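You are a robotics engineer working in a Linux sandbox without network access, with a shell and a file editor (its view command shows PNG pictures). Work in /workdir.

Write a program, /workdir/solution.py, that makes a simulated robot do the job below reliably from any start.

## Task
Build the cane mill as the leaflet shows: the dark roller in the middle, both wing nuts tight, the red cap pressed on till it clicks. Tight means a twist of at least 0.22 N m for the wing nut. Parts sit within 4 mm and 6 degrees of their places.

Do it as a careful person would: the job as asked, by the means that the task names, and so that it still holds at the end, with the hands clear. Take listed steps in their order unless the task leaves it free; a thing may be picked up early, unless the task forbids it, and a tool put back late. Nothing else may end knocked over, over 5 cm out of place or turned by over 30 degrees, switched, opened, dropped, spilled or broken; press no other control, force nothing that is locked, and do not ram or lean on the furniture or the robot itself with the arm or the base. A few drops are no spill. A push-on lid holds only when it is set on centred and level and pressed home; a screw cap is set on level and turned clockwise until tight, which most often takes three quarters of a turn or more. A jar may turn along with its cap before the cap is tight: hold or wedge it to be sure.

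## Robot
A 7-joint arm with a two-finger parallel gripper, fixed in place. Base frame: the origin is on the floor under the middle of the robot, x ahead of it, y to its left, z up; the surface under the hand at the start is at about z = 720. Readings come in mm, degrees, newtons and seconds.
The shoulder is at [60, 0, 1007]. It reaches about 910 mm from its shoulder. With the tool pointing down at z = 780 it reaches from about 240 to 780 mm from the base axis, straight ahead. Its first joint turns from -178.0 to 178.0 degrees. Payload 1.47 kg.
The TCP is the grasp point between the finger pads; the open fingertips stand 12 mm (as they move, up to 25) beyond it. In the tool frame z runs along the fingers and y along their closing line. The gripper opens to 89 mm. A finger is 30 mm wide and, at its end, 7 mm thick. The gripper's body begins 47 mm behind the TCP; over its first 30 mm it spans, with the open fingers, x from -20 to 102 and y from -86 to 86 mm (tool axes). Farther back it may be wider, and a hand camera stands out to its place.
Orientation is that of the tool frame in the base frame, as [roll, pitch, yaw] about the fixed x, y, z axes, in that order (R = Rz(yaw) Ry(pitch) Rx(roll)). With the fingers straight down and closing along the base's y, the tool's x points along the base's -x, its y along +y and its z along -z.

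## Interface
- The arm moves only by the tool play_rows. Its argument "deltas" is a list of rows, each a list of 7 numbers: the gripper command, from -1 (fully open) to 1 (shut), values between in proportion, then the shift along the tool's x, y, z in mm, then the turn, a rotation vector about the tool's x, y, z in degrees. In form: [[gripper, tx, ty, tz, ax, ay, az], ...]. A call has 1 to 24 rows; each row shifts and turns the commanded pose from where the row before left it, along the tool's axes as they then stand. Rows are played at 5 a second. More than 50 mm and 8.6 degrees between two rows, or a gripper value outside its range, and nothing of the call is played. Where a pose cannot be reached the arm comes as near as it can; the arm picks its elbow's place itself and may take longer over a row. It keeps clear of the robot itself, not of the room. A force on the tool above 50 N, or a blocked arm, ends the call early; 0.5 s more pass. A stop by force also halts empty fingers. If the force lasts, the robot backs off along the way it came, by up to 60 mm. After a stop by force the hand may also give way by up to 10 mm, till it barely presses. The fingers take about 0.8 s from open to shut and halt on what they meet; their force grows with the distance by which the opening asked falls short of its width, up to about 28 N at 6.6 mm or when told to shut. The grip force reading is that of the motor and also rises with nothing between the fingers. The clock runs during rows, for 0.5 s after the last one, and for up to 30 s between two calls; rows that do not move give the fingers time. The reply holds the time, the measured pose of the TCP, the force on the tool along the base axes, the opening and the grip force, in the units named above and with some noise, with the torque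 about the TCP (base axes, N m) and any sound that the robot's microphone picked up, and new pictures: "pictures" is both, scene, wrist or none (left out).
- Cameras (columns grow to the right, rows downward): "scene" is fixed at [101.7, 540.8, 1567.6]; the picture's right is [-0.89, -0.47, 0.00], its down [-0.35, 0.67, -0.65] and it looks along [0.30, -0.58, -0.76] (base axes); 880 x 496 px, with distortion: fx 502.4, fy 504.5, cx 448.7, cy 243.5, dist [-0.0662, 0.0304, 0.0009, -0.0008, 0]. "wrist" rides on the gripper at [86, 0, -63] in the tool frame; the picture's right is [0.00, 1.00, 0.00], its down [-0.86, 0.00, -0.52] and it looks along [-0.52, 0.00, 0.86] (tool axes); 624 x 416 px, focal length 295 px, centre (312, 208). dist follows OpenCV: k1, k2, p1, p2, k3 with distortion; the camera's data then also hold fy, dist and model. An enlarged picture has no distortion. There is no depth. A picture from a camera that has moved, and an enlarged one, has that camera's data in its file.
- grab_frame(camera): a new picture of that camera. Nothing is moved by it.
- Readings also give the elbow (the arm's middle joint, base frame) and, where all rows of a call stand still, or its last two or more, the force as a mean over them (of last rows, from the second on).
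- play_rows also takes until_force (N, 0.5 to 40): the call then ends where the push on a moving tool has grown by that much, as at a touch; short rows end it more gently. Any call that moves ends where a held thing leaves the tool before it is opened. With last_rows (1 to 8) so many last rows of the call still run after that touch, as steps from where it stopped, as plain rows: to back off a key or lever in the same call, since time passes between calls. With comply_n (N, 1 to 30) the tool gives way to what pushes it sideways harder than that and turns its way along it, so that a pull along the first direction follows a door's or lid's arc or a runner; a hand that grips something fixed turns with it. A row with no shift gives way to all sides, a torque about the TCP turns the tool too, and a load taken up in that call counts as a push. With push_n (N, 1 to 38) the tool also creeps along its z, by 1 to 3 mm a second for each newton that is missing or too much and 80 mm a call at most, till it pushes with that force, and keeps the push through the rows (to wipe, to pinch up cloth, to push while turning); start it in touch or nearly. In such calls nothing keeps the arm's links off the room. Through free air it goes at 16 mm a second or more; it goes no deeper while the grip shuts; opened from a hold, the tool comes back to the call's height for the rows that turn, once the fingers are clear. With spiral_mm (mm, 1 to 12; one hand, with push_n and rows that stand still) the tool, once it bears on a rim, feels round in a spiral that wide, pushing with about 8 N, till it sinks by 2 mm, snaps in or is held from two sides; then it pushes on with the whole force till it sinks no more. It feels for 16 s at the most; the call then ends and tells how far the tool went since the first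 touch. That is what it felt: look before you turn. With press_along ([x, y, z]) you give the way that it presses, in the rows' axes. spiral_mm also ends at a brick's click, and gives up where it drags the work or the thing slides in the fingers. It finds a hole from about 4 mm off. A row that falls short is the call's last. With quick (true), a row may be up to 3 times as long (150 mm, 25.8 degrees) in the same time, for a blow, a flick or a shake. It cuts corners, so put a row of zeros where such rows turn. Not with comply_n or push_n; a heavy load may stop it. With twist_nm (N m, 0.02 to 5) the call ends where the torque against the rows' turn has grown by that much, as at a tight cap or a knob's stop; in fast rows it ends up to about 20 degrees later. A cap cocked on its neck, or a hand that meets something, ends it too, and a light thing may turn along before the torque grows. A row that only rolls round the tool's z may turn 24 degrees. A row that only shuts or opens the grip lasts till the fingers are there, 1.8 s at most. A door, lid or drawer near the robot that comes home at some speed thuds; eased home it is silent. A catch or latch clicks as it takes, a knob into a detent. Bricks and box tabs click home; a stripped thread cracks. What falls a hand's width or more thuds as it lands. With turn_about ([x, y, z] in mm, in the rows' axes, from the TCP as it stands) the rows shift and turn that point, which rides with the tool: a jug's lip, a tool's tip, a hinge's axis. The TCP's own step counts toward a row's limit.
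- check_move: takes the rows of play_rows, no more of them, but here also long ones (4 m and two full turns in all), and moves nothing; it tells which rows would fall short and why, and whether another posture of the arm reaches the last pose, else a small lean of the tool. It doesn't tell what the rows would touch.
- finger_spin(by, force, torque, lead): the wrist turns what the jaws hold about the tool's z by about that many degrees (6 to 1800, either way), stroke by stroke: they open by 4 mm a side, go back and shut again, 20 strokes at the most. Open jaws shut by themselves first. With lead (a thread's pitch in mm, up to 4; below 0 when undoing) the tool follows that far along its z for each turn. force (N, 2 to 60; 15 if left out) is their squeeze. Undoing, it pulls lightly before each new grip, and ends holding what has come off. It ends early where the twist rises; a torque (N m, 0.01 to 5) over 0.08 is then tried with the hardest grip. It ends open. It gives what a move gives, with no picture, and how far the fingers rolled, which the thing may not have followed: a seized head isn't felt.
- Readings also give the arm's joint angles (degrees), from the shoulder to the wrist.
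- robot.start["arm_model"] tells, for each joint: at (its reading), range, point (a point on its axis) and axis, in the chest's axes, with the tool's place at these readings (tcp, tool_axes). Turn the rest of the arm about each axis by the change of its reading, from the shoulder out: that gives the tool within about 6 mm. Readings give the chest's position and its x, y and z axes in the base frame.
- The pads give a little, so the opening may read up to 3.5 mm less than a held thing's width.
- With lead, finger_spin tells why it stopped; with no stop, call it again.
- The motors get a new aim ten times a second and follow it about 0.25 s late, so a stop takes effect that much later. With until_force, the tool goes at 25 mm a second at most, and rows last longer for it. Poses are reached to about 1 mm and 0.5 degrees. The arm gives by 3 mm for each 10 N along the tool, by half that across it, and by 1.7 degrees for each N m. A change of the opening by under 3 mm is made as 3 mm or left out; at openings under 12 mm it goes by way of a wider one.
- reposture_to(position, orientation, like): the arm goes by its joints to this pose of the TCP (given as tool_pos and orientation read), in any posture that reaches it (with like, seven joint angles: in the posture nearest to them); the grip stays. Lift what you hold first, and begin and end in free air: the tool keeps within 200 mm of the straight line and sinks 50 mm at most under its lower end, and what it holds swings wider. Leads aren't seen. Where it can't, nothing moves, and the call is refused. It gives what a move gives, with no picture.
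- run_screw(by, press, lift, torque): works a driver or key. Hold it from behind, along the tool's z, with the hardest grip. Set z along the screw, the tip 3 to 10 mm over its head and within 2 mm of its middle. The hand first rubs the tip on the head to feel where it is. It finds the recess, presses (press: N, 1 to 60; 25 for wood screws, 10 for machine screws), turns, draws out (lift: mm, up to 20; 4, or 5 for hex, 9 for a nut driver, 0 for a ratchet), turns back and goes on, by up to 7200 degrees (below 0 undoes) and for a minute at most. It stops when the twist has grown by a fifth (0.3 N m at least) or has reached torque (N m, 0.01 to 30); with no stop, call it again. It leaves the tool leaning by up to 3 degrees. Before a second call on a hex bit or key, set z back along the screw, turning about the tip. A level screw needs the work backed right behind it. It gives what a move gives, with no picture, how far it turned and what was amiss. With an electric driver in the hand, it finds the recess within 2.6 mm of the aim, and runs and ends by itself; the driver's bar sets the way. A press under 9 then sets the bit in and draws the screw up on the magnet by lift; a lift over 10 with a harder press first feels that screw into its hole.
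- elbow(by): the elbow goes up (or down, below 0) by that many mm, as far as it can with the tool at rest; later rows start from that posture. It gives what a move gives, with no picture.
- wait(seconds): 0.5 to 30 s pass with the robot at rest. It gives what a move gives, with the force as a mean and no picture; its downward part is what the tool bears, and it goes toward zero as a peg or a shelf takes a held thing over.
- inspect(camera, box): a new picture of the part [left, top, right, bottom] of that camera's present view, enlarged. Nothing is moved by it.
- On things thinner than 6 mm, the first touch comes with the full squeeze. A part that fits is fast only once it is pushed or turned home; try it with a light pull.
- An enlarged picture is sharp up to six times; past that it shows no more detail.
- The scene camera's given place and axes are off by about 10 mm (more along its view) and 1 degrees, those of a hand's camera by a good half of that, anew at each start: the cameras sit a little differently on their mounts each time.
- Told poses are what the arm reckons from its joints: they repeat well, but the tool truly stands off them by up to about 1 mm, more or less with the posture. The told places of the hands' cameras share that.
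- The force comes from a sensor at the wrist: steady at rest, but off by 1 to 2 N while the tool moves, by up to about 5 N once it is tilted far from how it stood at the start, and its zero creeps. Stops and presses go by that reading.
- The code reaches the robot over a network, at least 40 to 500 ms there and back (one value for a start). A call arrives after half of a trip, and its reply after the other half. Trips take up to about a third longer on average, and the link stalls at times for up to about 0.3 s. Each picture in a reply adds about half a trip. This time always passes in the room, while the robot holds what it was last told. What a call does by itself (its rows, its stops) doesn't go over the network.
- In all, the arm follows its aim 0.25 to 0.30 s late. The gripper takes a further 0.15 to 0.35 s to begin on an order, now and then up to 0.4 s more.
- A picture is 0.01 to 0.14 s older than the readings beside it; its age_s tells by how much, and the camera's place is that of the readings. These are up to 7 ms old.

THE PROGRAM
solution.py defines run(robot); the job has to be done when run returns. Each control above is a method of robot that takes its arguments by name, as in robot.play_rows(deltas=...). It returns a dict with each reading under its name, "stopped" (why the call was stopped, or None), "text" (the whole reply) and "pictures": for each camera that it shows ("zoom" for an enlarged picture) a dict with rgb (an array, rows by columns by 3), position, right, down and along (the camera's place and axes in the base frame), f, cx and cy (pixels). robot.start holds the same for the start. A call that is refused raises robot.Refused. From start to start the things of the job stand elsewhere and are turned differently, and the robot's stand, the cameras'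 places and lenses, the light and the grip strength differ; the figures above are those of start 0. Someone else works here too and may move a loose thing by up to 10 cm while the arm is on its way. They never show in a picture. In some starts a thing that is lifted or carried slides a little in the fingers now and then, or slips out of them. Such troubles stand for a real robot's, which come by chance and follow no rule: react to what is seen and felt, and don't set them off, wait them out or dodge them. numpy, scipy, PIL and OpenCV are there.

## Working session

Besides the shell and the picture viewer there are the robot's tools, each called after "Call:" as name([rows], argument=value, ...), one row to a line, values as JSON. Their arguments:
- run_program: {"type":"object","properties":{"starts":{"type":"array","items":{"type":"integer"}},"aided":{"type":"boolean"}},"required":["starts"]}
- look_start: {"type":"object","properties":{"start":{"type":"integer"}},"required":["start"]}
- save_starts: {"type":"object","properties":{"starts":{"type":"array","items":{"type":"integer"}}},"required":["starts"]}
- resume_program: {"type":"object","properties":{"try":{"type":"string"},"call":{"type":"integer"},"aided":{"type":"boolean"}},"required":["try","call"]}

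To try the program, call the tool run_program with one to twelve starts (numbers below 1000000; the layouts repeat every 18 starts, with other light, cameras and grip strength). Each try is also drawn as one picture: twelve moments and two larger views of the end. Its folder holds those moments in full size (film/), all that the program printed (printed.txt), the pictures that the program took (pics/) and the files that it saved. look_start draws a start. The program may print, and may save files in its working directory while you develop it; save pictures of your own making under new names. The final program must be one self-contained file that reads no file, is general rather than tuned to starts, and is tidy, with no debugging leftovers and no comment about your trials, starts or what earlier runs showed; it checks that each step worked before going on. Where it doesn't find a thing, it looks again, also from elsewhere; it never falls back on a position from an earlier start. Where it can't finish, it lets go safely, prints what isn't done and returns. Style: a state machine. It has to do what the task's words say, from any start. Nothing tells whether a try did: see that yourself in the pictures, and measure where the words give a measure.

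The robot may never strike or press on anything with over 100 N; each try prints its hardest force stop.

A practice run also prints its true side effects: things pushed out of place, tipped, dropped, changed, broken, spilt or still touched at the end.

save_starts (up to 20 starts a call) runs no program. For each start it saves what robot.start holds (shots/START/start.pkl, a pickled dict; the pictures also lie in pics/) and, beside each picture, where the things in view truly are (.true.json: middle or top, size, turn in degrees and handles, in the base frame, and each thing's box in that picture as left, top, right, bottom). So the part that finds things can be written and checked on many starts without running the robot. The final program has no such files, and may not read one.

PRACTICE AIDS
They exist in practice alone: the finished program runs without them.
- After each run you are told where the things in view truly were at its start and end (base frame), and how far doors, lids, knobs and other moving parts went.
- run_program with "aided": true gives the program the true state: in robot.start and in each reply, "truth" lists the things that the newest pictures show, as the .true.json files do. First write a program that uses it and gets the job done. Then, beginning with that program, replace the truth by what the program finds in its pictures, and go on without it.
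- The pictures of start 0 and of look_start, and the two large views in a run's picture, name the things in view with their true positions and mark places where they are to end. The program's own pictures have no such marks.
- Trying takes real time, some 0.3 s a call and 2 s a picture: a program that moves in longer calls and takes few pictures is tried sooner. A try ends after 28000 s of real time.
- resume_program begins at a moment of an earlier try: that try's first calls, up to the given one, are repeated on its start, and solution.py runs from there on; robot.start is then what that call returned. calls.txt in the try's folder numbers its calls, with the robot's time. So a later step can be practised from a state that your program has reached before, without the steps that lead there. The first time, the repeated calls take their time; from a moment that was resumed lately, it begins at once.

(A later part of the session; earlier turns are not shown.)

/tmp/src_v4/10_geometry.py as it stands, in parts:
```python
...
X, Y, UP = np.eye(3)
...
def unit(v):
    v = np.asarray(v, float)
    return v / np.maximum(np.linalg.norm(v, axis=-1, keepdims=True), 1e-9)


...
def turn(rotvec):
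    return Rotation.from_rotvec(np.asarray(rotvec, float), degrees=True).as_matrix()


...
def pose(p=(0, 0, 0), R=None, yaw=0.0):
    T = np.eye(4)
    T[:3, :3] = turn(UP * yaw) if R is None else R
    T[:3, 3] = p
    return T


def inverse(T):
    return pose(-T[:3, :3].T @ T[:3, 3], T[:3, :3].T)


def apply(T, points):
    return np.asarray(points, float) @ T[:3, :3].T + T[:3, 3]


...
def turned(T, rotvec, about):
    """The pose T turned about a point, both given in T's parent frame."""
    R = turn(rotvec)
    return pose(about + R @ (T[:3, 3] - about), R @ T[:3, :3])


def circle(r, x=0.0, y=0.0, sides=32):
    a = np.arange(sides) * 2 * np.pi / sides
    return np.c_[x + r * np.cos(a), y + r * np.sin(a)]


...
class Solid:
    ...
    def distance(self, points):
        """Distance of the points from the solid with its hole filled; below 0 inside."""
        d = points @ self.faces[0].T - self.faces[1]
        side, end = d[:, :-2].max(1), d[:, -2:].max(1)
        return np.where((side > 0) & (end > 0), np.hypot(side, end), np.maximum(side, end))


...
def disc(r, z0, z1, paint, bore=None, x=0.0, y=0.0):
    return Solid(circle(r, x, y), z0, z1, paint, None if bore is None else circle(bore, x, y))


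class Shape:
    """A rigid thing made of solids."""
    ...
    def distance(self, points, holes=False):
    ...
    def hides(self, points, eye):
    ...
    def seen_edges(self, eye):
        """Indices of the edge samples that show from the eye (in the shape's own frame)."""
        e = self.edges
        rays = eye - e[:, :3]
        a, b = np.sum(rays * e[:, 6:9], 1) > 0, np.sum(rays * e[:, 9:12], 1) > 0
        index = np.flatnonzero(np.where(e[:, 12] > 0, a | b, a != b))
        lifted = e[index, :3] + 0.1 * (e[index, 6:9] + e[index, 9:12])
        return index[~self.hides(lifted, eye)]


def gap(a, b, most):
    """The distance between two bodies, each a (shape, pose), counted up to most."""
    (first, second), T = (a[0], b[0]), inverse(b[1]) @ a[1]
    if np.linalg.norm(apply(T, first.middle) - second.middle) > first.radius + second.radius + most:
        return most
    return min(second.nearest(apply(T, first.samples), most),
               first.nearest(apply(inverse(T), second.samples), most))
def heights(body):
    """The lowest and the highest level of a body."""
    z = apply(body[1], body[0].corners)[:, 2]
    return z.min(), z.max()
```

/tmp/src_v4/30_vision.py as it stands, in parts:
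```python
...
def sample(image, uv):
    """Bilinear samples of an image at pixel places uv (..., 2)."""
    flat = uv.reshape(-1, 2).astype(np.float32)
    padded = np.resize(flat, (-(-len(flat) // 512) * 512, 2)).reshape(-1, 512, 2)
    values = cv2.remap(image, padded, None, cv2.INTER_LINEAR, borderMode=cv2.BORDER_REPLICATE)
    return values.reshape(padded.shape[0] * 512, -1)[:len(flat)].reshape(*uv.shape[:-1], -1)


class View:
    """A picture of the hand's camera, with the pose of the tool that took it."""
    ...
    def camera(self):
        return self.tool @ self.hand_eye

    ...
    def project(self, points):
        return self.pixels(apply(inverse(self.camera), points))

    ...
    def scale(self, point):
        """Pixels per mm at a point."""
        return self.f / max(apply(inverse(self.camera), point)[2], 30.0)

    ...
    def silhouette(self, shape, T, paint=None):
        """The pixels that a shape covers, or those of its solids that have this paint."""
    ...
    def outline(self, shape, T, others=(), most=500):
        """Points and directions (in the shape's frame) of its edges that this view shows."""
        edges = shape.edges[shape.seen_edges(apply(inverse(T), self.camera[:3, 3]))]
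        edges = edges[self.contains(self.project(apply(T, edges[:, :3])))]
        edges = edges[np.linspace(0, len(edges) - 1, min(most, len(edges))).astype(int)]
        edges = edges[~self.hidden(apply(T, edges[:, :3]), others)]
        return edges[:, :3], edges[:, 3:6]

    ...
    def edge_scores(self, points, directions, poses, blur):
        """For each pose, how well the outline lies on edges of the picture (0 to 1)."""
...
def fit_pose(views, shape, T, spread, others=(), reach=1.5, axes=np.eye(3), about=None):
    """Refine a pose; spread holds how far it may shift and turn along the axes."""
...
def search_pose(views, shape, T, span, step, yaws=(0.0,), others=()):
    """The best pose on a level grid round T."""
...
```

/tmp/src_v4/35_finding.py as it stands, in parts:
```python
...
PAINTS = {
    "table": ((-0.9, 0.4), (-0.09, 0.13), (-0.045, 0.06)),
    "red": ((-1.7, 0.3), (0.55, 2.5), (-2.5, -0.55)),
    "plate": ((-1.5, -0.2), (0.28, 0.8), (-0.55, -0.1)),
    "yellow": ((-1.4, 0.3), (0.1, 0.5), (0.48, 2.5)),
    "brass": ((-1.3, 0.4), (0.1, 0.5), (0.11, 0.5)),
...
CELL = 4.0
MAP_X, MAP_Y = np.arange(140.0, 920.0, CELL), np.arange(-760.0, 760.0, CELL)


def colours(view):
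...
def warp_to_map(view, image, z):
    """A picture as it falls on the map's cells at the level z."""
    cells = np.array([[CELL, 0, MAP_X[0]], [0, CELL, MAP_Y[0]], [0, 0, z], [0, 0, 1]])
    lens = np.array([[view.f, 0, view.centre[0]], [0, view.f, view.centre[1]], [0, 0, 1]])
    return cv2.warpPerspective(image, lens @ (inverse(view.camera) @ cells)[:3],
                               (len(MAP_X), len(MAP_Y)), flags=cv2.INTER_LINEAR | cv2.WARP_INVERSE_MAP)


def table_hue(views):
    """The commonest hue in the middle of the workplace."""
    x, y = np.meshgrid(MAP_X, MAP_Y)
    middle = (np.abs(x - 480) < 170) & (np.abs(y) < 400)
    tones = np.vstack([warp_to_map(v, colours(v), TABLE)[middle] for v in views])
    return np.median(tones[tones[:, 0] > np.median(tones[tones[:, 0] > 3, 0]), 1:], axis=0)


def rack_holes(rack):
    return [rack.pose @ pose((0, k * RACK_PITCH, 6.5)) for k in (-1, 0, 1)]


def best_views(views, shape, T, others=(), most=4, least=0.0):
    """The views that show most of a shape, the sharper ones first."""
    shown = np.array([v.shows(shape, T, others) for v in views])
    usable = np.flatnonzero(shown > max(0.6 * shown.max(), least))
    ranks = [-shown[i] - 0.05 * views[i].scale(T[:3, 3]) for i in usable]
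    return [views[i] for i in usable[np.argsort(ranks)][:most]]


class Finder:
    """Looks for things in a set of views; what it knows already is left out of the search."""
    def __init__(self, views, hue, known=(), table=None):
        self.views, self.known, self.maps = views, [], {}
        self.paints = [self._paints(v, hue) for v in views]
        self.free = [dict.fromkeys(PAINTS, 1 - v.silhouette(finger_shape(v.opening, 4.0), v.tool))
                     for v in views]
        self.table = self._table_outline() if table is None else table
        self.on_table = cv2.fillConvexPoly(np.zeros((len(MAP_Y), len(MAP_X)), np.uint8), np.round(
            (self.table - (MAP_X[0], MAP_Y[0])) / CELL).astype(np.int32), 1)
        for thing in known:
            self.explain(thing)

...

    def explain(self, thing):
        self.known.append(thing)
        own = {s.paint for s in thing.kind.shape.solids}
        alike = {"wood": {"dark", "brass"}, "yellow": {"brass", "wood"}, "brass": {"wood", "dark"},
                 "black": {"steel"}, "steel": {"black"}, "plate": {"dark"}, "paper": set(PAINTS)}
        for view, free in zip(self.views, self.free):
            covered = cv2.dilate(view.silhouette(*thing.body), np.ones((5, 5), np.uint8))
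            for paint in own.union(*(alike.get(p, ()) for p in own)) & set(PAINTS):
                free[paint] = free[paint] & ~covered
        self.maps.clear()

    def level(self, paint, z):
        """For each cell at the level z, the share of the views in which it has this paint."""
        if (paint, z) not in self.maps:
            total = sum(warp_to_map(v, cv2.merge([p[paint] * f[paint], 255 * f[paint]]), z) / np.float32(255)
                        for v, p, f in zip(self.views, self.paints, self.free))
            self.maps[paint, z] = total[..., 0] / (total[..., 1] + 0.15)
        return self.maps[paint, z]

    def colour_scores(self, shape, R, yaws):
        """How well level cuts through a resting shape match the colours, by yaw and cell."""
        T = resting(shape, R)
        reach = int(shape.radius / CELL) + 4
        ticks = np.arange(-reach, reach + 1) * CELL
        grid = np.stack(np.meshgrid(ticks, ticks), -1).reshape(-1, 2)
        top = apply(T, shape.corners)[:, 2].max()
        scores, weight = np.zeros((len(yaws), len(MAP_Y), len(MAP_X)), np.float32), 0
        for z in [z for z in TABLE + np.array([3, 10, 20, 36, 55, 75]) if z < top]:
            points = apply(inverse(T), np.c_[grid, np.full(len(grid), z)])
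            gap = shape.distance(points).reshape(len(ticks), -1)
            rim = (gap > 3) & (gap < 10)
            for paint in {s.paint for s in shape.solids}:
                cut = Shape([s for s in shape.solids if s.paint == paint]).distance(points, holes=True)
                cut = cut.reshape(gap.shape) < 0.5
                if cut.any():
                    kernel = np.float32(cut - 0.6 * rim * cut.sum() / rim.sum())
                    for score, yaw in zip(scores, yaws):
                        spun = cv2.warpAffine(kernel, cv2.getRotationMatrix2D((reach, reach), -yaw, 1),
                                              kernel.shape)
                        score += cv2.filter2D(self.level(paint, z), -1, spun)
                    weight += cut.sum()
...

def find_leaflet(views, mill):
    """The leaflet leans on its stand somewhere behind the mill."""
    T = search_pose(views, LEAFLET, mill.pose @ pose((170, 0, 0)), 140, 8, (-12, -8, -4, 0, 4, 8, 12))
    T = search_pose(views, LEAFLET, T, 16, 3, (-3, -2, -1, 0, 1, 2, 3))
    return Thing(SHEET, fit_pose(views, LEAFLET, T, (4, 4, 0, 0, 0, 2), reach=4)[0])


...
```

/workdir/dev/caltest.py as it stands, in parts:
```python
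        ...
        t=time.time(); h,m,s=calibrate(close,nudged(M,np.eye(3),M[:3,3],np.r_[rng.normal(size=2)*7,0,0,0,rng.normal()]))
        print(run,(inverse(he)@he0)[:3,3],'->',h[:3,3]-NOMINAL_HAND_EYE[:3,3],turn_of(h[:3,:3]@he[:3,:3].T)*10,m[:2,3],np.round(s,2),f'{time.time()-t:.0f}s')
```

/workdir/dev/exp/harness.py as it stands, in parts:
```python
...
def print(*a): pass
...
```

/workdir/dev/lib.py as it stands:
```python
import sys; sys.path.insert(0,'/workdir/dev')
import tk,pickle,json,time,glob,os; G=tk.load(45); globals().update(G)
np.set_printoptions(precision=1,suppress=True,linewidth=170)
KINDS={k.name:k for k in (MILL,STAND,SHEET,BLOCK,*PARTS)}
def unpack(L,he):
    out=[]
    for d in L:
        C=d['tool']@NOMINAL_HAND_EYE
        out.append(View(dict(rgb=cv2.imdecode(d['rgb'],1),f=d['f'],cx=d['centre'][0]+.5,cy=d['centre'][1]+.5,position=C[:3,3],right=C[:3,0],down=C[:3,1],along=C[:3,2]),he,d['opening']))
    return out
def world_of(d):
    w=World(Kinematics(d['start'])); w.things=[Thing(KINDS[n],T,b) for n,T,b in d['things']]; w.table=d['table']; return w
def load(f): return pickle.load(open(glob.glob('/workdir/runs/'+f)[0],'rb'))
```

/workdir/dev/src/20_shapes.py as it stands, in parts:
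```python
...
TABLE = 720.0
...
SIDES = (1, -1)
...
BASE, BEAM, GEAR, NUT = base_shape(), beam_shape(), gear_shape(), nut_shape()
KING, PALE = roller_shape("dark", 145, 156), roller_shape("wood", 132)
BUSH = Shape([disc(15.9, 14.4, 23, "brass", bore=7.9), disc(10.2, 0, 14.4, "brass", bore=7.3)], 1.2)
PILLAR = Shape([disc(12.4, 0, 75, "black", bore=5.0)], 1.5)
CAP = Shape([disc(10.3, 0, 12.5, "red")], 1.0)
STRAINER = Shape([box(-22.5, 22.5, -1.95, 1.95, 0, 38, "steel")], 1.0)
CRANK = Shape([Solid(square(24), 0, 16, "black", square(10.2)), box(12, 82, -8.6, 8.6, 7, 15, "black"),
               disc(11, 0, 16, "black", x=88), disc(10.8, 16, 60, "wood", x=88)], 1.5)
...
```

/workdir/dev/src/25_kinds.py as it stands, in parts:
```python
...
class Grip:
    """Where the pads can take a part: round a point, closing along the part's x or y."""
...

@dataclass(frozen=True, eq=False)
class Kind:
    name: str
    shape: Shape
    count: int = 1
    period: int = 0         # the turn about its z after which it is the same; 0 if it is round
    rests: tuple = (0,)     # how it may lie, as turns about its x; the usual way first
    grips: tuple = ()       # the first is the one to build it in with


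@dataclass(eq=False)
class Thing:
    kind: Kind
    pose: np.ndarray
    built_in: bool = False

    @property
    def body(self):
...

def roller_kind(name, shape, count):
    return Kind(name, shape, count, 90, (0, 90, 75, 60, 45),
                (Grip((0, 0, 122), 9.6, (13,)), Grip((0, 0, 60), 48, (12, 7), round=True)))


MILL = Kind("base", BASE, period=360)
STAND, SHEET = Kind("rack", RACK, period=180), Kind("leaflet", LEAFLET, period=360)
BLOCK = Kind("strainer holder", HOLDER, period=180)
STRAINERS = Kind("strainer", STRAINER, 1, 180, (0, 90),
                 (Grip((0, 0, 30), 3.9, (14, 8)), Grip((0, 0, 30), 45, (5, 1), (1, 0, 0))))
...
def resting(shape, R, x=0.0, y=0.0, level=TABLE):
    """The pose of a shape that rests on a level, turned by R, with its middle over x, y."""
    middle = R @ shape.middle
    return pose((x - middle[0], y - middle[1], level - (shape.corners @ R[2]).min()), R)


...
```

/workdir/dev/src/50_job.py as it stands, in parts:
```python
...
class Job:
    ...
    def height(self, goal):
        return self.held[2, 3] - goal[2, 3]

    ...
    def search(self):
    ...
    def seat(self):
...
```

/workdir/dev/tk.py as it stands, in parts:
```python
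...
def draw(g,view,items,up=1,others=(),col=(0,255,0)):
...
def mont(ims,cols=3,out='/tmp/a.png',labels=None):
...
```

View /tmp/a.png

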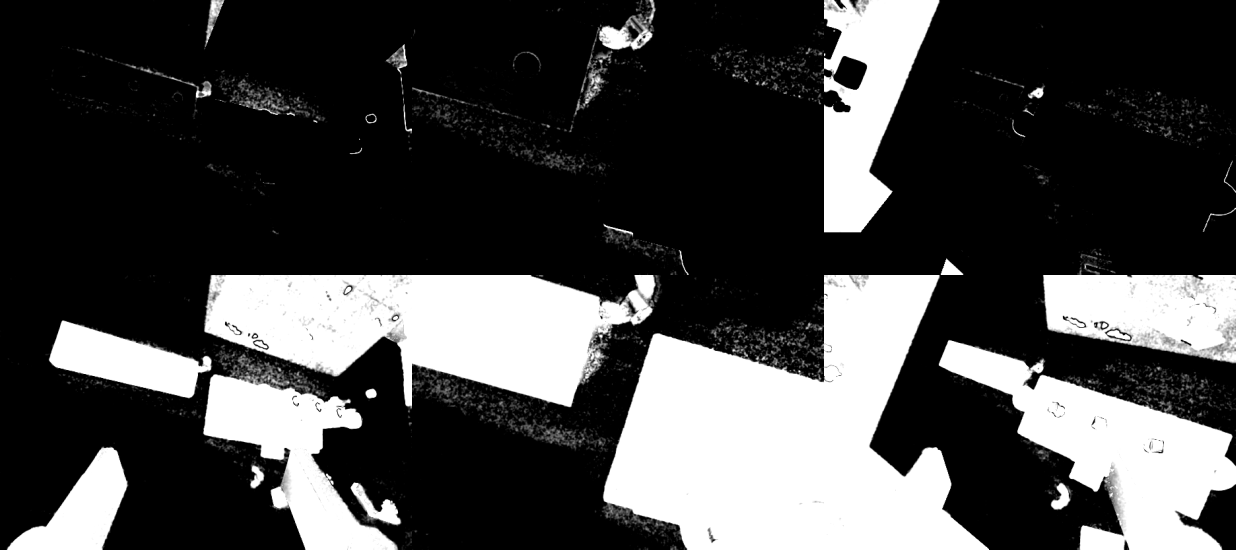

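```bash
cd /workdir/dev; cat > ed.py <<'EOF'
def sub(f,a,b,n=1):
    f='/workdir/dev/src/'+f if not f.startswith(('/','exp')) else f
    s=open(f).read(); assert a in s,(f,a); open(f,'w').write(s.replace(a,b) if n==0 else s.replace(a,b,n))
def between(f,start,end,new):
    """replace from the start marker up to (not including) the end marker"""
    f='/workdir/dev/src/'+f if not f.startswith(('/','exp')) else f
    s=open(f).read(); i=s.index(start); j=len(s) if end is None else s.index(end,i+1)
    open(f,'w').write(s[:i]+new+s[j:])
EOF
python - <<'EOF'
exec(open('/workdir/dev/ed.py').read())
g='10_geometry.py'
sub(g,'''def circle(r,''','''def sphere(count):
    """Directions spread evenly over the sphere."""
    z, a = np.linspace(-1, 1, 2 * count + 1)[1::2], np.arange(count) * np.pi * (3 - np.sqrt(5))
    return np.c_[np.sqrt(1 - z * z) * np.cos(a), np.sqrt(1 - z * z) * np.sin(a), z]


def circle(r,''')
sub(g,'''        return index[~self.hides(lifted, eye)]
''','''        return index[~self.hides(lifted, eye)]

    @functools.cached_property
    def sketches(self):
        """Directions to look from, and for each a few of the edge samples that show from there."""
        directions = sphere(300)
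        seen = [self.seen_edges(self.middle + 400 * d) for d in directions]
        return cKDTree(directions), self.edges[[s[np.linspace(0, len(s) - 1, 70).astype(int)] for s in seen], :6]
''')
sub('20_shapes.py','CAP = Shape([disc(10.3, 0, 12.5, "red")], 1.0)','CAP = Shape([disc(10.3, 0, 10, "red", bore=3.4), disc(10.3, 10, 12.5, "red")], 1.0)')
k='25_kinds.py'
between(k,'@dataclass(frozen=True, eq=False)\nclass Kind','@dataclass(eq=False)\nclass Thing','''@dataclass(frozen=True, eq=False)
class Kind:
    name: str
    shape: Shape
    count: int = 1
    period: int = 0         # the turn about its z after which it is the same; 0 if it is round
    rests: tuple = (np.eye(3),)     # how it may lie on the table; the usual way first
    grips: tuple = ()       # the first is the one to build it in with
    rights: float = 0.0     # a tilt from which it falls upright when it is let go
    reversible: bool = False        # whether it is the same upside down

    @property
    def paint(self):
        return self.shape.solids[0].paint


''')
between(k,'def roller_kind','MILL = ','''def tilts(*angles, roll=0.0):
    return tuple(turn(X * angle) @ turn(UP * roll) for angle in angles)


def roller_kind(name, shape, count):
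    return Kind(name, shape, count, 90, tilts(0, 90, 75, 60, 45),
                (Grip((0, 0, 122), 9.6, (13,)), Grip((0, 0, 60), 48, (12, 7), round=True)))


NUT_ROLL = 19.0         # how far a lying nut can roll before a wing meets the table

''')
between(k,'STRAINERS = ','PARTS = ','''STRAINERS = Kind("strainer", STRAINER, 1, 180, tilts(0, 90),
                 (Grip((0, 0, 30), 3.9, (14, 8)), Grip((0, 0, 30), 45, (9, 5, 0.7), (1, 0, 0))))
BUSHES = Kind("bush", BUSH, 6, 0, tilts(0, 180, 90, 68),
              (Grip((0, 0, 18.7), 31.8, (12.5, 8, 3), round=True), Grip((0, 0, 4), 20.4, (7, 4), round=True)))
KINGS, PALES = roller_kind("dark roller", KING, 1), roller_kind("pale roller", PALE, 2)
PILLARS = Kind("pillar", PILLAR, 2, 0, tilts(0, 90), (Grip((0, 0, 60), 24.8, (16, 11, 6), round=True),),
               reversible=True)
BEAMS = Kind("head beam", BEAM, 1, 180, tilts(0, 90),
             (Grip((0, 0, 6), 42, (4,)), *(Grip((s * 51, 0, 6), 42, (4,), round=True) for s in SIDES),
              Grip((0, 0, 6), 12, (4, -6), (0, 0, 1))), rights=60, reversible=True)
NUTS = Kind("wing nut", NUT, 2, 180, tilts(90, 0) + tilts(90, roll=NUT_ROLL) + tilts(90, roll=-NUT_ROLL),
            (Grip((0, 0, 19), 5, (4.5,)), Grip((0, 0, 19), 43, (8, 5), (1, 0, 0)),
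             *(Grip((0, 0, 19), 42.6, (8,), tuple(turn(UP * s * NUT_ROLL) @ X)) for s in SIDES),
             Grip((0, 0, 12.1), 24.3, (7, 4), (0, 0, 1))), rights=30)
GEARS = Kind("gear", GEAR, 3, 90, tilts(0, 180, 90),
             (Grip((0, 0, 18), 26.8, (5, 2), round=True), Grip((0, 0, 6), 57.4, (9, 4), round=True)), rights=66)
CRANKS = Kind("crank", CRANK, 1, 360, tilts(0, 90, -90),
              (Grip((0, 0, 8), 24, (5.5,)), Grip((88, 0, 40), 21.6, (9, 5), round=True),
               Grip((0, 0, 8), 16, (9, 5), (0, 0, 1))))
CAPS = Kind("red cap", CAP, 1, 0, tilts(0, 90, 180),
            tuple(Grip((0, 0, z), 20.6, (5.5, 2), round=True) for z in (8.5, 3.5)), rights=45)
''')
f='35_finding.py'
sub(f,'''MAP_X, MAP_Y = np.arange(140.0, 920.0, CELL), np.arange(-760.0, 760.0, CELL)
''','''MAP_X, MAP_Y = np.arange(140.0, 920.0, CELL), np.arange(-760.0, 760.0, CELL)
SEARCH_RADIUS = 130.0
''')
sub(f,'''def table_hue(views):
    """The commonest hue in the middle of the workplace."""
    x, y = np.meshgrid(MAP_X, MAP_Y)
    middle = (np.abs(x - 480) < 170) & (np.abs(y) < 400)
''','''def cells_near(point, radius):
    return np.hypot(*np.meshgrid(MAP_X - point[0], MAP_Y - point[1])) < radius


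def table_hue(views):
    """The commonest hue in the middle of the workplace."""
    x, y = np.meshgrid(MAP_X, MAP_Y)
    middle = (np.abs(x - 480) < 170) & (np.abs(y) < 400)
''')
between(f,'    def explain(','def find_leaflet','''    def explain(self, thing):
        """Leave a thing's own paints, and those that may be taken for them, out of the search."""
        self.known.append(thing)
        alike = {"wood": {"dark", "brass"}, "yellow": {"brass", "wood"}, "brass": {"wood", "dark"},
                 "black": {"steel"}, "steel": {"black"}, "plate": {"dark"}, "paper": set(PAINTS)}
        for view, free in zip(self.views, self.free):
            for own in {s.paint for s in thing.kind.shape.solids}:
                covered = cv2.dilate(view.silhouette(*thing.body, own), np.ones((5, 5), np.uint8))
                for paint in {own, *alike.get(own, ())}:
                    free[paint] = free[paint] & ~covered
        self.maps.clear()

    def level(self, paint, z, blobs=False):
        """For each cell at the level z, the share of the views in which it has this paint.

        With blobs, whatever is wider than a part is left out.
        """
        if (paint, z) not in self.maps:
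            total = sum(warp_to_map(v, cv2.merge([p[paint] * f[paint], 255 * f[paint]]), z) / np.float32(255)
                        for v, p, f in zip(self.views, self.paints, self.free))
            self.maps[paint, z] = total[..., 0] / (total[..., 1] + 0.15)
        share = self.maps[paint, z]
        return cv2.morphologyEx(share, cv2.MORPH_TOPHAT, np.ones((17, 17))) if blobs else share

    def colour_scores(self, kind, R, yaws):
        """How well level cuts through a resting thing match the colours, by yaw and cell."""
        shape = kind.shape
        T, reach = resting(shape, R), int(shape.radius / CELL) + 4
        ticks = np.arange(-reach, reach + 1) * CELL
        grid = np.stack(np.meshgrid(ticks, ticks), -1).reshape(-1, 2)
        scores, weight = np.zeros((len(yaws), len(MAP_Y), len(MAP_X)), np.float32), 0
        for z in [z for z in TABLE + np.array([3, 10, 20, 36, 55, 75]) if z < heights((shape, T))[1]]:
            points = apply(inverse(T), np.c_[grid, np.full(len(grid), z)])
            away = shape.distance(points).reshape(len(ticks), -1)
            rim = (away > 3) & (away < 10)
            for paint in {s.paint for s in shape.solids}:
                cut = Shape([s for s in shape.solids if s.paint == paint]).distance(points, holes=True)
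                cut = cut.reshape(away.shape) < 0.5
                if cut.any():
                    kernel = np.float32(cut - 0.6 * rim * cut.sum() / rim.sum())
                    share = self.level(paint, z, blobs=kind in (NUTS, STRAINERS))
                    for score, yaw in zip(scores, yaws):
                        spin = cv2.getRotationMatrix2D((reach, reach), -yaw, 1)
                        score += cv2.filter2D(share, -1, cv2.warpAffine(kernel, spin, kernel.shape))
                    weight += cut.sum()
        return scores / weight

    def guesses(self, kind, rests, region, most):
        """Likely poses on the table, as (colour score, pose), in groups that share a place."""
        options = []
        for R in rests:
            period = kind.period if abs(R[2, 2]) > 0.99 else 360
            yaws = np.arange(0, period if period > 90 else 1, max(7.5, 600 / kind.shape.radius))
            if kind is MILL:        # its spout faces the robot
                yaws = np.arange(-40.0, 41.0, 4.0)
            scores = self.colour_scores(kind, R, yaws) * region
            options.append((R, scores.max(0), yaws[scores.argmax(0)]))
        best, groups = np.max([o[1] for o in options], axis=0), []
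        while len(groups) < most and best.max() > 0.1:
            peak = np.unravel_index(best.argmax(), best.shape)
            near = cells_near((MAP_X[peak[1]], MAP_Y[peak[0]]), max(24.0, 0.5 * kind.shape.radius))
            group = []
            for R, scores, yaws in options:
                row, column = cell = np.unravel_index((scores * near).argmax(), best.shape)
                if scores[cell] > 0.65 * best[peak]:
                    T = resting(kind.shape, turn(UP * yaws[cell]) @ R, MAP_X[column], MAP_Y[row])
                    group.append((float(scores[cell]), T))
                scores[near] = 0
            groups.append(group)
            best[near] = 0
        return groups

    def seats(self, kind, region):
        """Guesses that the colour maps cannot give: in the rack, in the strainer's holder."""
        if kind is STRAINERS:
            found = [(1.0, holder_slot(t)) for t in self.known if t.kind is BLOCK]
        else:
            holes = [T for t in self.known if t.kind is STAND and kind in (KINGS, PALES) for T in rack_holes(t)]
            found = [(self.paint_share(kind, T), T) for T in holes]
        return [[seat] for seat in found if (region & cells_near(seat[1][:2, 3], 20)).any()]

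    def paint_share(self, kind, T):
        """How much of a thing's main solid shows its paint."""
        masks = [v.silhouette(Shape(kind.shape.solids[:1]), T) > 0 for v in self.views]
        shown = np.concatenate([p[kind.paint][m] for p, m in zip(self.paints, masks)])
        return float(shown.sum() / 255 / max(len(shown), 1))

    def blobs(self, kind, region, most):
        """The middles of the clearest blobs of a kind's paint, at any height."""
        levels = TABLE + np.arange(3.0, 200.0, 6.0)
        volume = np.array([self.level(kind.paint, z, blobs=True) ** 2 for z in levels])
        volume = ndimage.gaussian_filter(volume, 1.5, mode="nearest") * region
        found = []
        while len(found) < most and volume.max() > 0.06:
            level, row, column = np.unravel_index(volume.argmax(), volume.shape)
            found.append(np.array([MAP_X[column], MAP_Y[row], levels[level]]))
            volume[:, cells_near(found[-1], 40)] = 0
        return found

    def fitness(self, kind, views, poses, blur):
        """For poses turned any way: how well a sketch of the thing lies on edges, round its paint."""
        directions, sketches = kind.shape.sketches
        body, total = Shape([s for s in kind.shape.solids if s.paint == kind.paint]), 0
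        inner = np.random.default_rng(0).uniform(body.corners.min(0), body.corners.max(0), (600, 3))
        inner = inner[body.distance(inner, holes=True) < 0][:30]
        R, origins = poses[:, :3, :3], poses[:, :3, 3]
        for view in views:
            eyes = np.einsum("nji,nj->ni", R, view.camera[:3, 3] - origins) - kind.shape.middle
            sketch = sketches[directions.query(unit(eyes))[1]]
            total += view.edge_scores(sketch[..., :3], sketch[..., 3:], poses, blur * view.scale(origins[0]))
            uv = view.project(inner @ R.transpose(0, 2, 1) + origins[:, None])
            total += sample(self.paints[self.views.index(view)][kind.paint], uv).mean((1, 2)) / 500
        return total

    def anyhow(self, kind, point):
        """Likely poses for a thing near a point, which may lie on or lean against something else."""
        shape, dice = kind.shape, np.random.default_rng(0)
        views = best_views(self.views, shape, pose(point - shape.middle), [t.body for t in self.known], 3)
        if len(views) < 2:
            return []
        R = Rotation.random(2000, random_state=dice).as_matrix()
        middles = point + dice.normal(size=(len(R), 3)) * shape.radius / 4
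        for blur, keep in ((5, 2000), (5, 1000), (4, 500), (4, 300), (3, 200), (3, 120), (2, 80), (2, 50), (2, 16)):
            step = dice.normal(size=(len(R), 8 + 3000 // len(R), 6)) * blur * 0.7
            step[:, 0] = 0
            poses = np.tile(np.eye(4), (*step.shape[:2], 1, 1))
            swing = turn(step[..., 3:].reshape(-1, 3) * 60 / shape.radius).reshape(*step.shape[:2], 3, 3)
            poses[..., :3, :3] = swing @ R[:, None]
            poses[..., :3, 3] = middles[:, None] + step[..., :3] - poses[..., :3, :3] @ shape.middle
            scores = self.fitness(kind, views, poses.reshape(-1, 4, 4), blur).reshape(step.shape[:2])
            best = poses[np.arange(len(R)), scores.argmax(1)][np.argsort(-scores.max(1))[:keep]]
            R, middles = best[:, :3, :3], best[:, :3, :3] @ shape.middle + best[:, :3, 3]
        return [(1.0, turned(T, T[:3, 0] * 180, middle) if kind.reversible and T[2, 2] < 0 else T)
                for T, middle in zip(best, middles)]

    def confirm(self, kind, T, views, on_table):
        """Lay a guess on the edges. Returns the pose and the share of its outline that is there."""
        shape, others = kind.shape, [t.body for t in self.known]
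        support = 0.0
        if on_table:
            if abs(T[2, 2]) > 0.99 and kind.period in (0, 90):
                yaws = np.arange(0, max(kind.period, 1), 7.5)
            else:
                yaws = np.linspace(-1, 1, 7) * max(4.0, 500 / shape.radius)
            span = max(10.0, shape.radius / 10)
            T = search_pose(views, shape, T, span, span / 5, yaws, others)
            T, support = fit_pose(views, shape, T, (3, 3, 0, 0, 0, 4), others, reach=span / 5)
        if kind.grips:      # a loose part may lean on something
            free, free_support = fit_pose(views, shape, T, (3, 3, 4, 5, 5, 4), others, reach=3.5)
            if free_support > support + 0.05 and self.borne((shape, free)):
                return free, free_support - 0.03
        return T, support

    def borne(self, body):
        """Whether a body rests on the table or on something known."""
        low = heights(body)[0] - TABLE
        return abs(low) < 3 or low > 0 and any(gap(body, t.body, 3) < 3 for t in self.known)

    def clashes(self, thing):
        """Whether a thing would lie in one that is known."""
        points = apply(thing.pose, thing.kind.shape.edges[::5, :3])
        return any(np.mean(t.kind.shape.distance(apply(inverse(t.pose), points), holes=True) < -1.5) > 0.1
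                   or t.kind is thing.kind and np.linalg.norm(t.middle - thing.middle) < 18
                   for t in self.known)

    def rate(self, kind, group, on_table=True):
        """Score the guesses for one place; the one that accounts for more edges counts for more."""
        others = [t.body for t in self.known]
        views = best_views(self.views, kind.shape, group[0][1], others) if group else []
        if not views:
            return []
        fits = [self.confirm(kind, T, views, on_table) for _, T in group]
        edges = np.array([1 + sum(len(v.outline(kind.shape, T, others, 5000)[0]) for v in views) for T, _ in fits])
        return [(0.45 + (support - 0.45) * share + min(colour - 0.3, 0)
                 + 0.03 * (abs(T[2, 2] - kind.rests[0][2, 2]) < 0.05), Thing(kind, T))
                for (colour, _), (T, support), share in zip(group, fits, edges / edges.max())]

    def find(self, kind, count, rests, near=None, least=0.58):
        """Up to so many things of a kind, which are known from then on.

        Near a given point, things are also looked for that do not lie on the table.
        """
        region = self.on_table if near is None else self.on_table & cells_near(near, SEARCH_RADIUS)
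        ranked, sure, seats = [], 0, self.seats(kind, region)
        groups = seats + self.guesses(kind, rests, region, count + 3)
        for group in sorted(groups, key=lambda g: -max(colour for colour, _ in g)):
            if sure < count:
                bonus = 0.15 * any(group is seat for seat in seats)
                rated = [(score + bonus, thing) for score, thing in self.rate(kind, group)]
                ranked += [r for r in rated if not self.clashes(r[1])]
                sure += any(r[0] > 0.77 and r in ranked for r in rated)
        if sure < count and near is not None and kind.grips:
            for point in self.blobs(kind, region, 2):
                ranked += self.rate(kind, self.anyhow(kind, point), on_table=False)
        found = []
        for score, thing in sorted(ranked, key=lambda r: -r[0]):
            if len(found) < count and score > least and not self.clashes(thing):
                found.append(thing)
                self.explain(thing)
        return found


''')
sub(f,'''def best_views(''','''def holder_slot(holder):
    return holder.pose @ pose((0, 0, 4.6))


def best_views(''')
sub(f,'''        self.on_table = cv2.fillConvexPoly(np.zeros((len(MAP_Y), len(MAP_X)), np.uint8), np.round(
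            (self.table - (MAP_X[0], MAP_Y[0])) / CELL).astype(np.int32), 1)
''','''        corners = np.round((self.table - (MAP_X[0], MAP_Y[0])) / CELL).astype(np.int32)
        self.on_table = cv2.fillConvexPoly(np.zeros((len(MAP_Y), len(MAP_X)), np.uint8), corners, 1) > 0
''')
EOF
cat findtest.py
```

```text
import sys; sys.path.insert(0,'/workdir/dev')
import tk,pickle,json,time; G=tk.load(40); globals().update(G)
np.set_printoptions(precision=1,suppress=True,linewidth=150)
NAMES={'pale roller':'pale roller','brass bush':'bush','black pillar':'pillar','dark king roller':'dark roller','red head beam':'head beam','yellow gear':'gear','mill crank':'crank','juice strainer':'strainer','wing nut':'wing nut'}
def truth(s):
    out={}
    for c in('scene','wrist'):
        for t in json.load(open(f'/workdir/shots/{s}/pics/000_{c}.true.json'))['things']: out[(t['name'],tuple(t['centre']))]=t
    return list(out.values())
def one(s):
    V=pickle.load(open(f'survey/{s}.pkl','rb'))
    W=[View(v['pic'],NOMINAL_HAND_EYE,88.8) for i,v in enumerate(V)]
    log=[]; G['DEBUG']=lambda *a:log.append(a)
    t=time.time(); hue=table_hue(W); F=Finder(W,hue)
    mill=F.find(MILL,1,least=0.2)[0]; vs=F.best_views(BASE,mill.pose,8)
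    for r in(10,3):
        he,mill.pose,sup=calibrate(vs,mill.pose,r)
        for v in W: v.hand_eye=he
    F=Finder(W,hue,[mill]); lf=F.find(SHEET,1,least=.2)[0]; LF=inverse(mill.pose)@lf.pose; ls=max(l[1] for l in log if l[0] is SHEET)
    for k in(STAND,BLOCK,*PARTS): F.find(k,k.count,None if k in(KINGS,PALES) else k.rests[:1])
    out=f'== {s} t={time.time()-t:.0f} he {he[:3,3]-NOMINAL_HAND_EYE[:3,3]} sup {sup:.2f} mill {mill.pose[:3,3]} leaflet {LF[:2,3]} {heading(LF[:3,0]):.1f} {ls:.2f}\n'
    tr=truth(s%18)
    if len(S)==1:
        for l in log: out+=f'{l[0].name} {l[1]:.2f} {l[3]:.2f} {l[4].middle} {l[5:]}\n'
    for k in (STAND,BLOCK,*PARTS):
        L=[l for l in log if l[0] is k]; tk_=[l for l in L if l[5]]; rej=[l for l in L if not l[5] and not l[6]]
        errs=[min([np.linalg.norm(th.middle-t['centre']) for th in F.known if th.kind is k]+[999]) for t in tr if NAMES[t['name']]==k.name]
        flag=len(tk_)!=k.count or max(errs+[0])>8 or min([l[1] for l in tk_]+[1])<.68 or max([l[1] for l in rej]+[0])>.5
        if flag or VERB: out+=f"   {k.name} {len(tk_)}/{k.count} err {max(errs+[0]):.1f} took "+' '.join(f'{l[2]:.2f}/{l[3]:.2f}'+(f'@{l[4].tilt:.0f}' if l[4].tilt>1 else '') for l in tk_)+' rej '+' '.join(f'{l[2]:.2f}/{l[3]:.2f}@{l[4].tilt:.0f}{l[4].middle[:2].round()}' for l in rej[:1])+'\n'
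    pickle.dump((he,[(t.kind.name,t.pose) for t in F.known],F.table),open(f'survey/found{s}.pkl','wb'))
    return out
if __name__=='__main__':
    S=[int(a) for a in sys.argv[1:]]; VERB=len(S)<3
    import multiprocessing as mp
    cv2.setNumThreads(1)
    with mp.Pool(2) as p:
        for o in p.imap(one,S): print(o,end='',flush=True)
```

```bash
cd /workdir/dev; cp -r survey /tmp/survey_bak 2>/dev/null; cat > findtest.py <<'EOF'
exec(open('/workdir/dev/lib.py').read())
def one(s):
    he,L,table=pickle.load(open(f'survey/found{s}.pkl','rb'))
    W=[View(v['pic'],he,88.8) for v in pickle.load(open(f'survey/{s}.pkl','rb'))]
    old=[Thing(KINDS[n],T) for n,T in L]; t=time.time(); hue=table_hue(W); mill=old[0]
    F=Finder(W,hue,[mill,find_leaflet([v for v in W if v.f<1.2*W[0].f],mill)])
    log=[]; rate=F.rate
    def spy(*a,**k): r=rate(*a,**k); log.extend(r); return r
    F.rate=spy
    for k in(STAND,BLOCK,*PARTS): F.find(k,k.count,k.rests if ALL or k in(KINGS,PALES) else k.rests[:1])
    out=f'== {s} t={time.time()-t:.0f}'
    for k in (STAND,BLOCK,*PARTS):
        got=[x for x in F.known if x.kind is k]; sc=[r[0] for r in log if r[1] in got]
        rej=[r for r in log if r[1].kind is k and not F.clashes(r[1])]
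        err=max([min([np.linalg.norm(a.middle-b.middle)+abs(a.tilt-b.tilt)/5 for a in got]+[999]) for b in old if b.kind is k]+[0])
        if len(got)!=k.count or err>4 or min(sc+[1])<.66 or max([r[0] for r in rej]+[0])>.52:
            out+=f' | {k.name} {len(got)}/{k.count} err {err:.0f} min {min(sc+[1]):.2f} rej {max([r[0] for r in rej]+[0]):.2f}'
    return out
if __name__=='__main__':
    ALL=sys.argv[1]=='all'; import multiprocessing as mp; cv2.setNumThreads(1)
    with mp.Pool(2) as p:
        for o in p.imap(one,[int(a) for a in sys.argv[2:]]): print(o,flush=True)
EOF
cat > searchtest.py <<'EOF'
exec(open('/workdir/dev/lib.py').read())
def test(f,point,kind,show=True):
    d=load(f); s=d['snap']; V=unpack(d['views'],s['he']); w=world_of(s)
    known=[t for i,t in enumerate(w.things) if i not in d['new']]
    t=time.time(); F=Finder(V,s['hue'],known,w.table); rate=F.rate
    def spy(*a,**k):
        r=rate(*a,**k)
        if r: print('  ',k or '',[(round(x[0],2),x[1].middle,round(x[1].tilt)) for x in sorted(r,key=lambda x:-x[0])[:2]])
        return r
    F.rate=spy
    if ANY:
        pts=F.blobs(kind,F.on_table&cells_near(point,130),2); print('blobs',pts)
        r=F.rate(kind,F.anyhow(kind,pts[0]),on_table=False); got=[max(r,key=lambda x:x[0])[1]]
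    else: got=F.find(kind,1,kind.rests,point)
    print(f,[(x.middle,round(x.tilt),x.pose[2,:3]) for x in got],f'{time.time()-t:.0f}s')
    ims=[]
    for x in got:
        for v in best_views(V,*x.body,[k.body for k in known],most=3):
            im=tk.draw(G,v,[x.body],up=2,others=[k.body for k in known]); u=v.project(x.middle[None])[0]*2; r=x.kind.shape.radius*v.scale(x.middle)*3
            ims.append(cv2.warpAffine(im,np.array([[100/r,0,100-u[0]*100/r],[0,100/r,100-u[1]*100/r]]),(200,200)))
    return ims
if __name__=='__main__':
    ims=[]
    for ANY in (0,1):
        ims+=test('023_start6/search500.pkl',(473,121),NUTS)
        ims+=test('023_start5/'+os.path.basename(sorted(glob.glob('/workdir/runs/023_start5/search*'))[-1]),(315,-60),BUSHES)
    tk.mont(ims,6)
EOF
ls ../runs/023_start5/search*; python searchtest.py; (python findtest.py usual $(seq 0 17) > /tmp/find.txt 2>&1 &)
```

```text
../runs/023_start5/search145.pkl
../runs/023_start5/search167.pkl
    [(np.float64(0.65), array([559.7, 144.7, 729.3]), 90), (np.float64(0.63), array([559.4, 142.2, 730.2]), 87)]
    [(np.float64(0.49), array([533.7, 160.6, 729.4]), 90), (np.float64(0.44), array([541.8, 170.6, 730.1]), 86)]
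    [(np.float64(0.31), array([538.1,  48.4, 732.1]), 0), (np.float64(0.3), array([533.4,  45.8, 729.3]), 90)]
    [(np.float64(0.26), array([432. , 108.1, 731.4]), 84), (np.float64(0.25), array([430.1, 108.9, 729.4]), 90)]
   {'on_table': False} [(np.float64(0.24), array([371.5, 153.2, 945.7]), 116), (np.float64(0.22), array([362.1, 126.4, 924. ]), 55)]
   {'on_table': False} [(np.float64(0.81), array([559.4, 142. , 732. ]), 118), (np.float64(0.81), array([559.5, 141.8, 731.6]), 119)]
023_start6/search500.pkl [(array([559.4, 142. , 732. ]), 118, array([ 0. ,  0.9, -0.5]))] 21s
    [(np.float64(0.82), array([315.5, -96.7, 731.5]), 180), (np.float64(0.51), array([318.3, -98.4, 731.5]), 0)]
023_start5/search167.pkl [(array([315.5, -96.7, 731.5]), 180, array([ 0.,  0., -1.]))] 2s
blobs [array([364., 128., 915.]), array([556., 136., 729.])]
   {'on_table': False} [(np.float64(0.24), array([371.5, 153.2, 945.7]), 116), (np.float64(0.22), array([362.1, 126.4, 924. ]), 55)]
023_start6/search500.pkl [(array([371.5, 153.2, 945.7]), 116, array([-0.5, -0.7, -0.4]))] 5s
blobs [array([324., -96., 723.]), array([ 352., -140.,  861.])]
   {'on_table': False} [(np.float64(0.82), array([315.8, -97.2, 731.3]), 176), (np.float64(0.82), array([315.7, -97.1, 731.2]), 176)]
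023_start5/search167.pkl [(array([315.8, -97.2, 731.3]), 176, array([-0. , -0.1, -1. ]))] 9s
```

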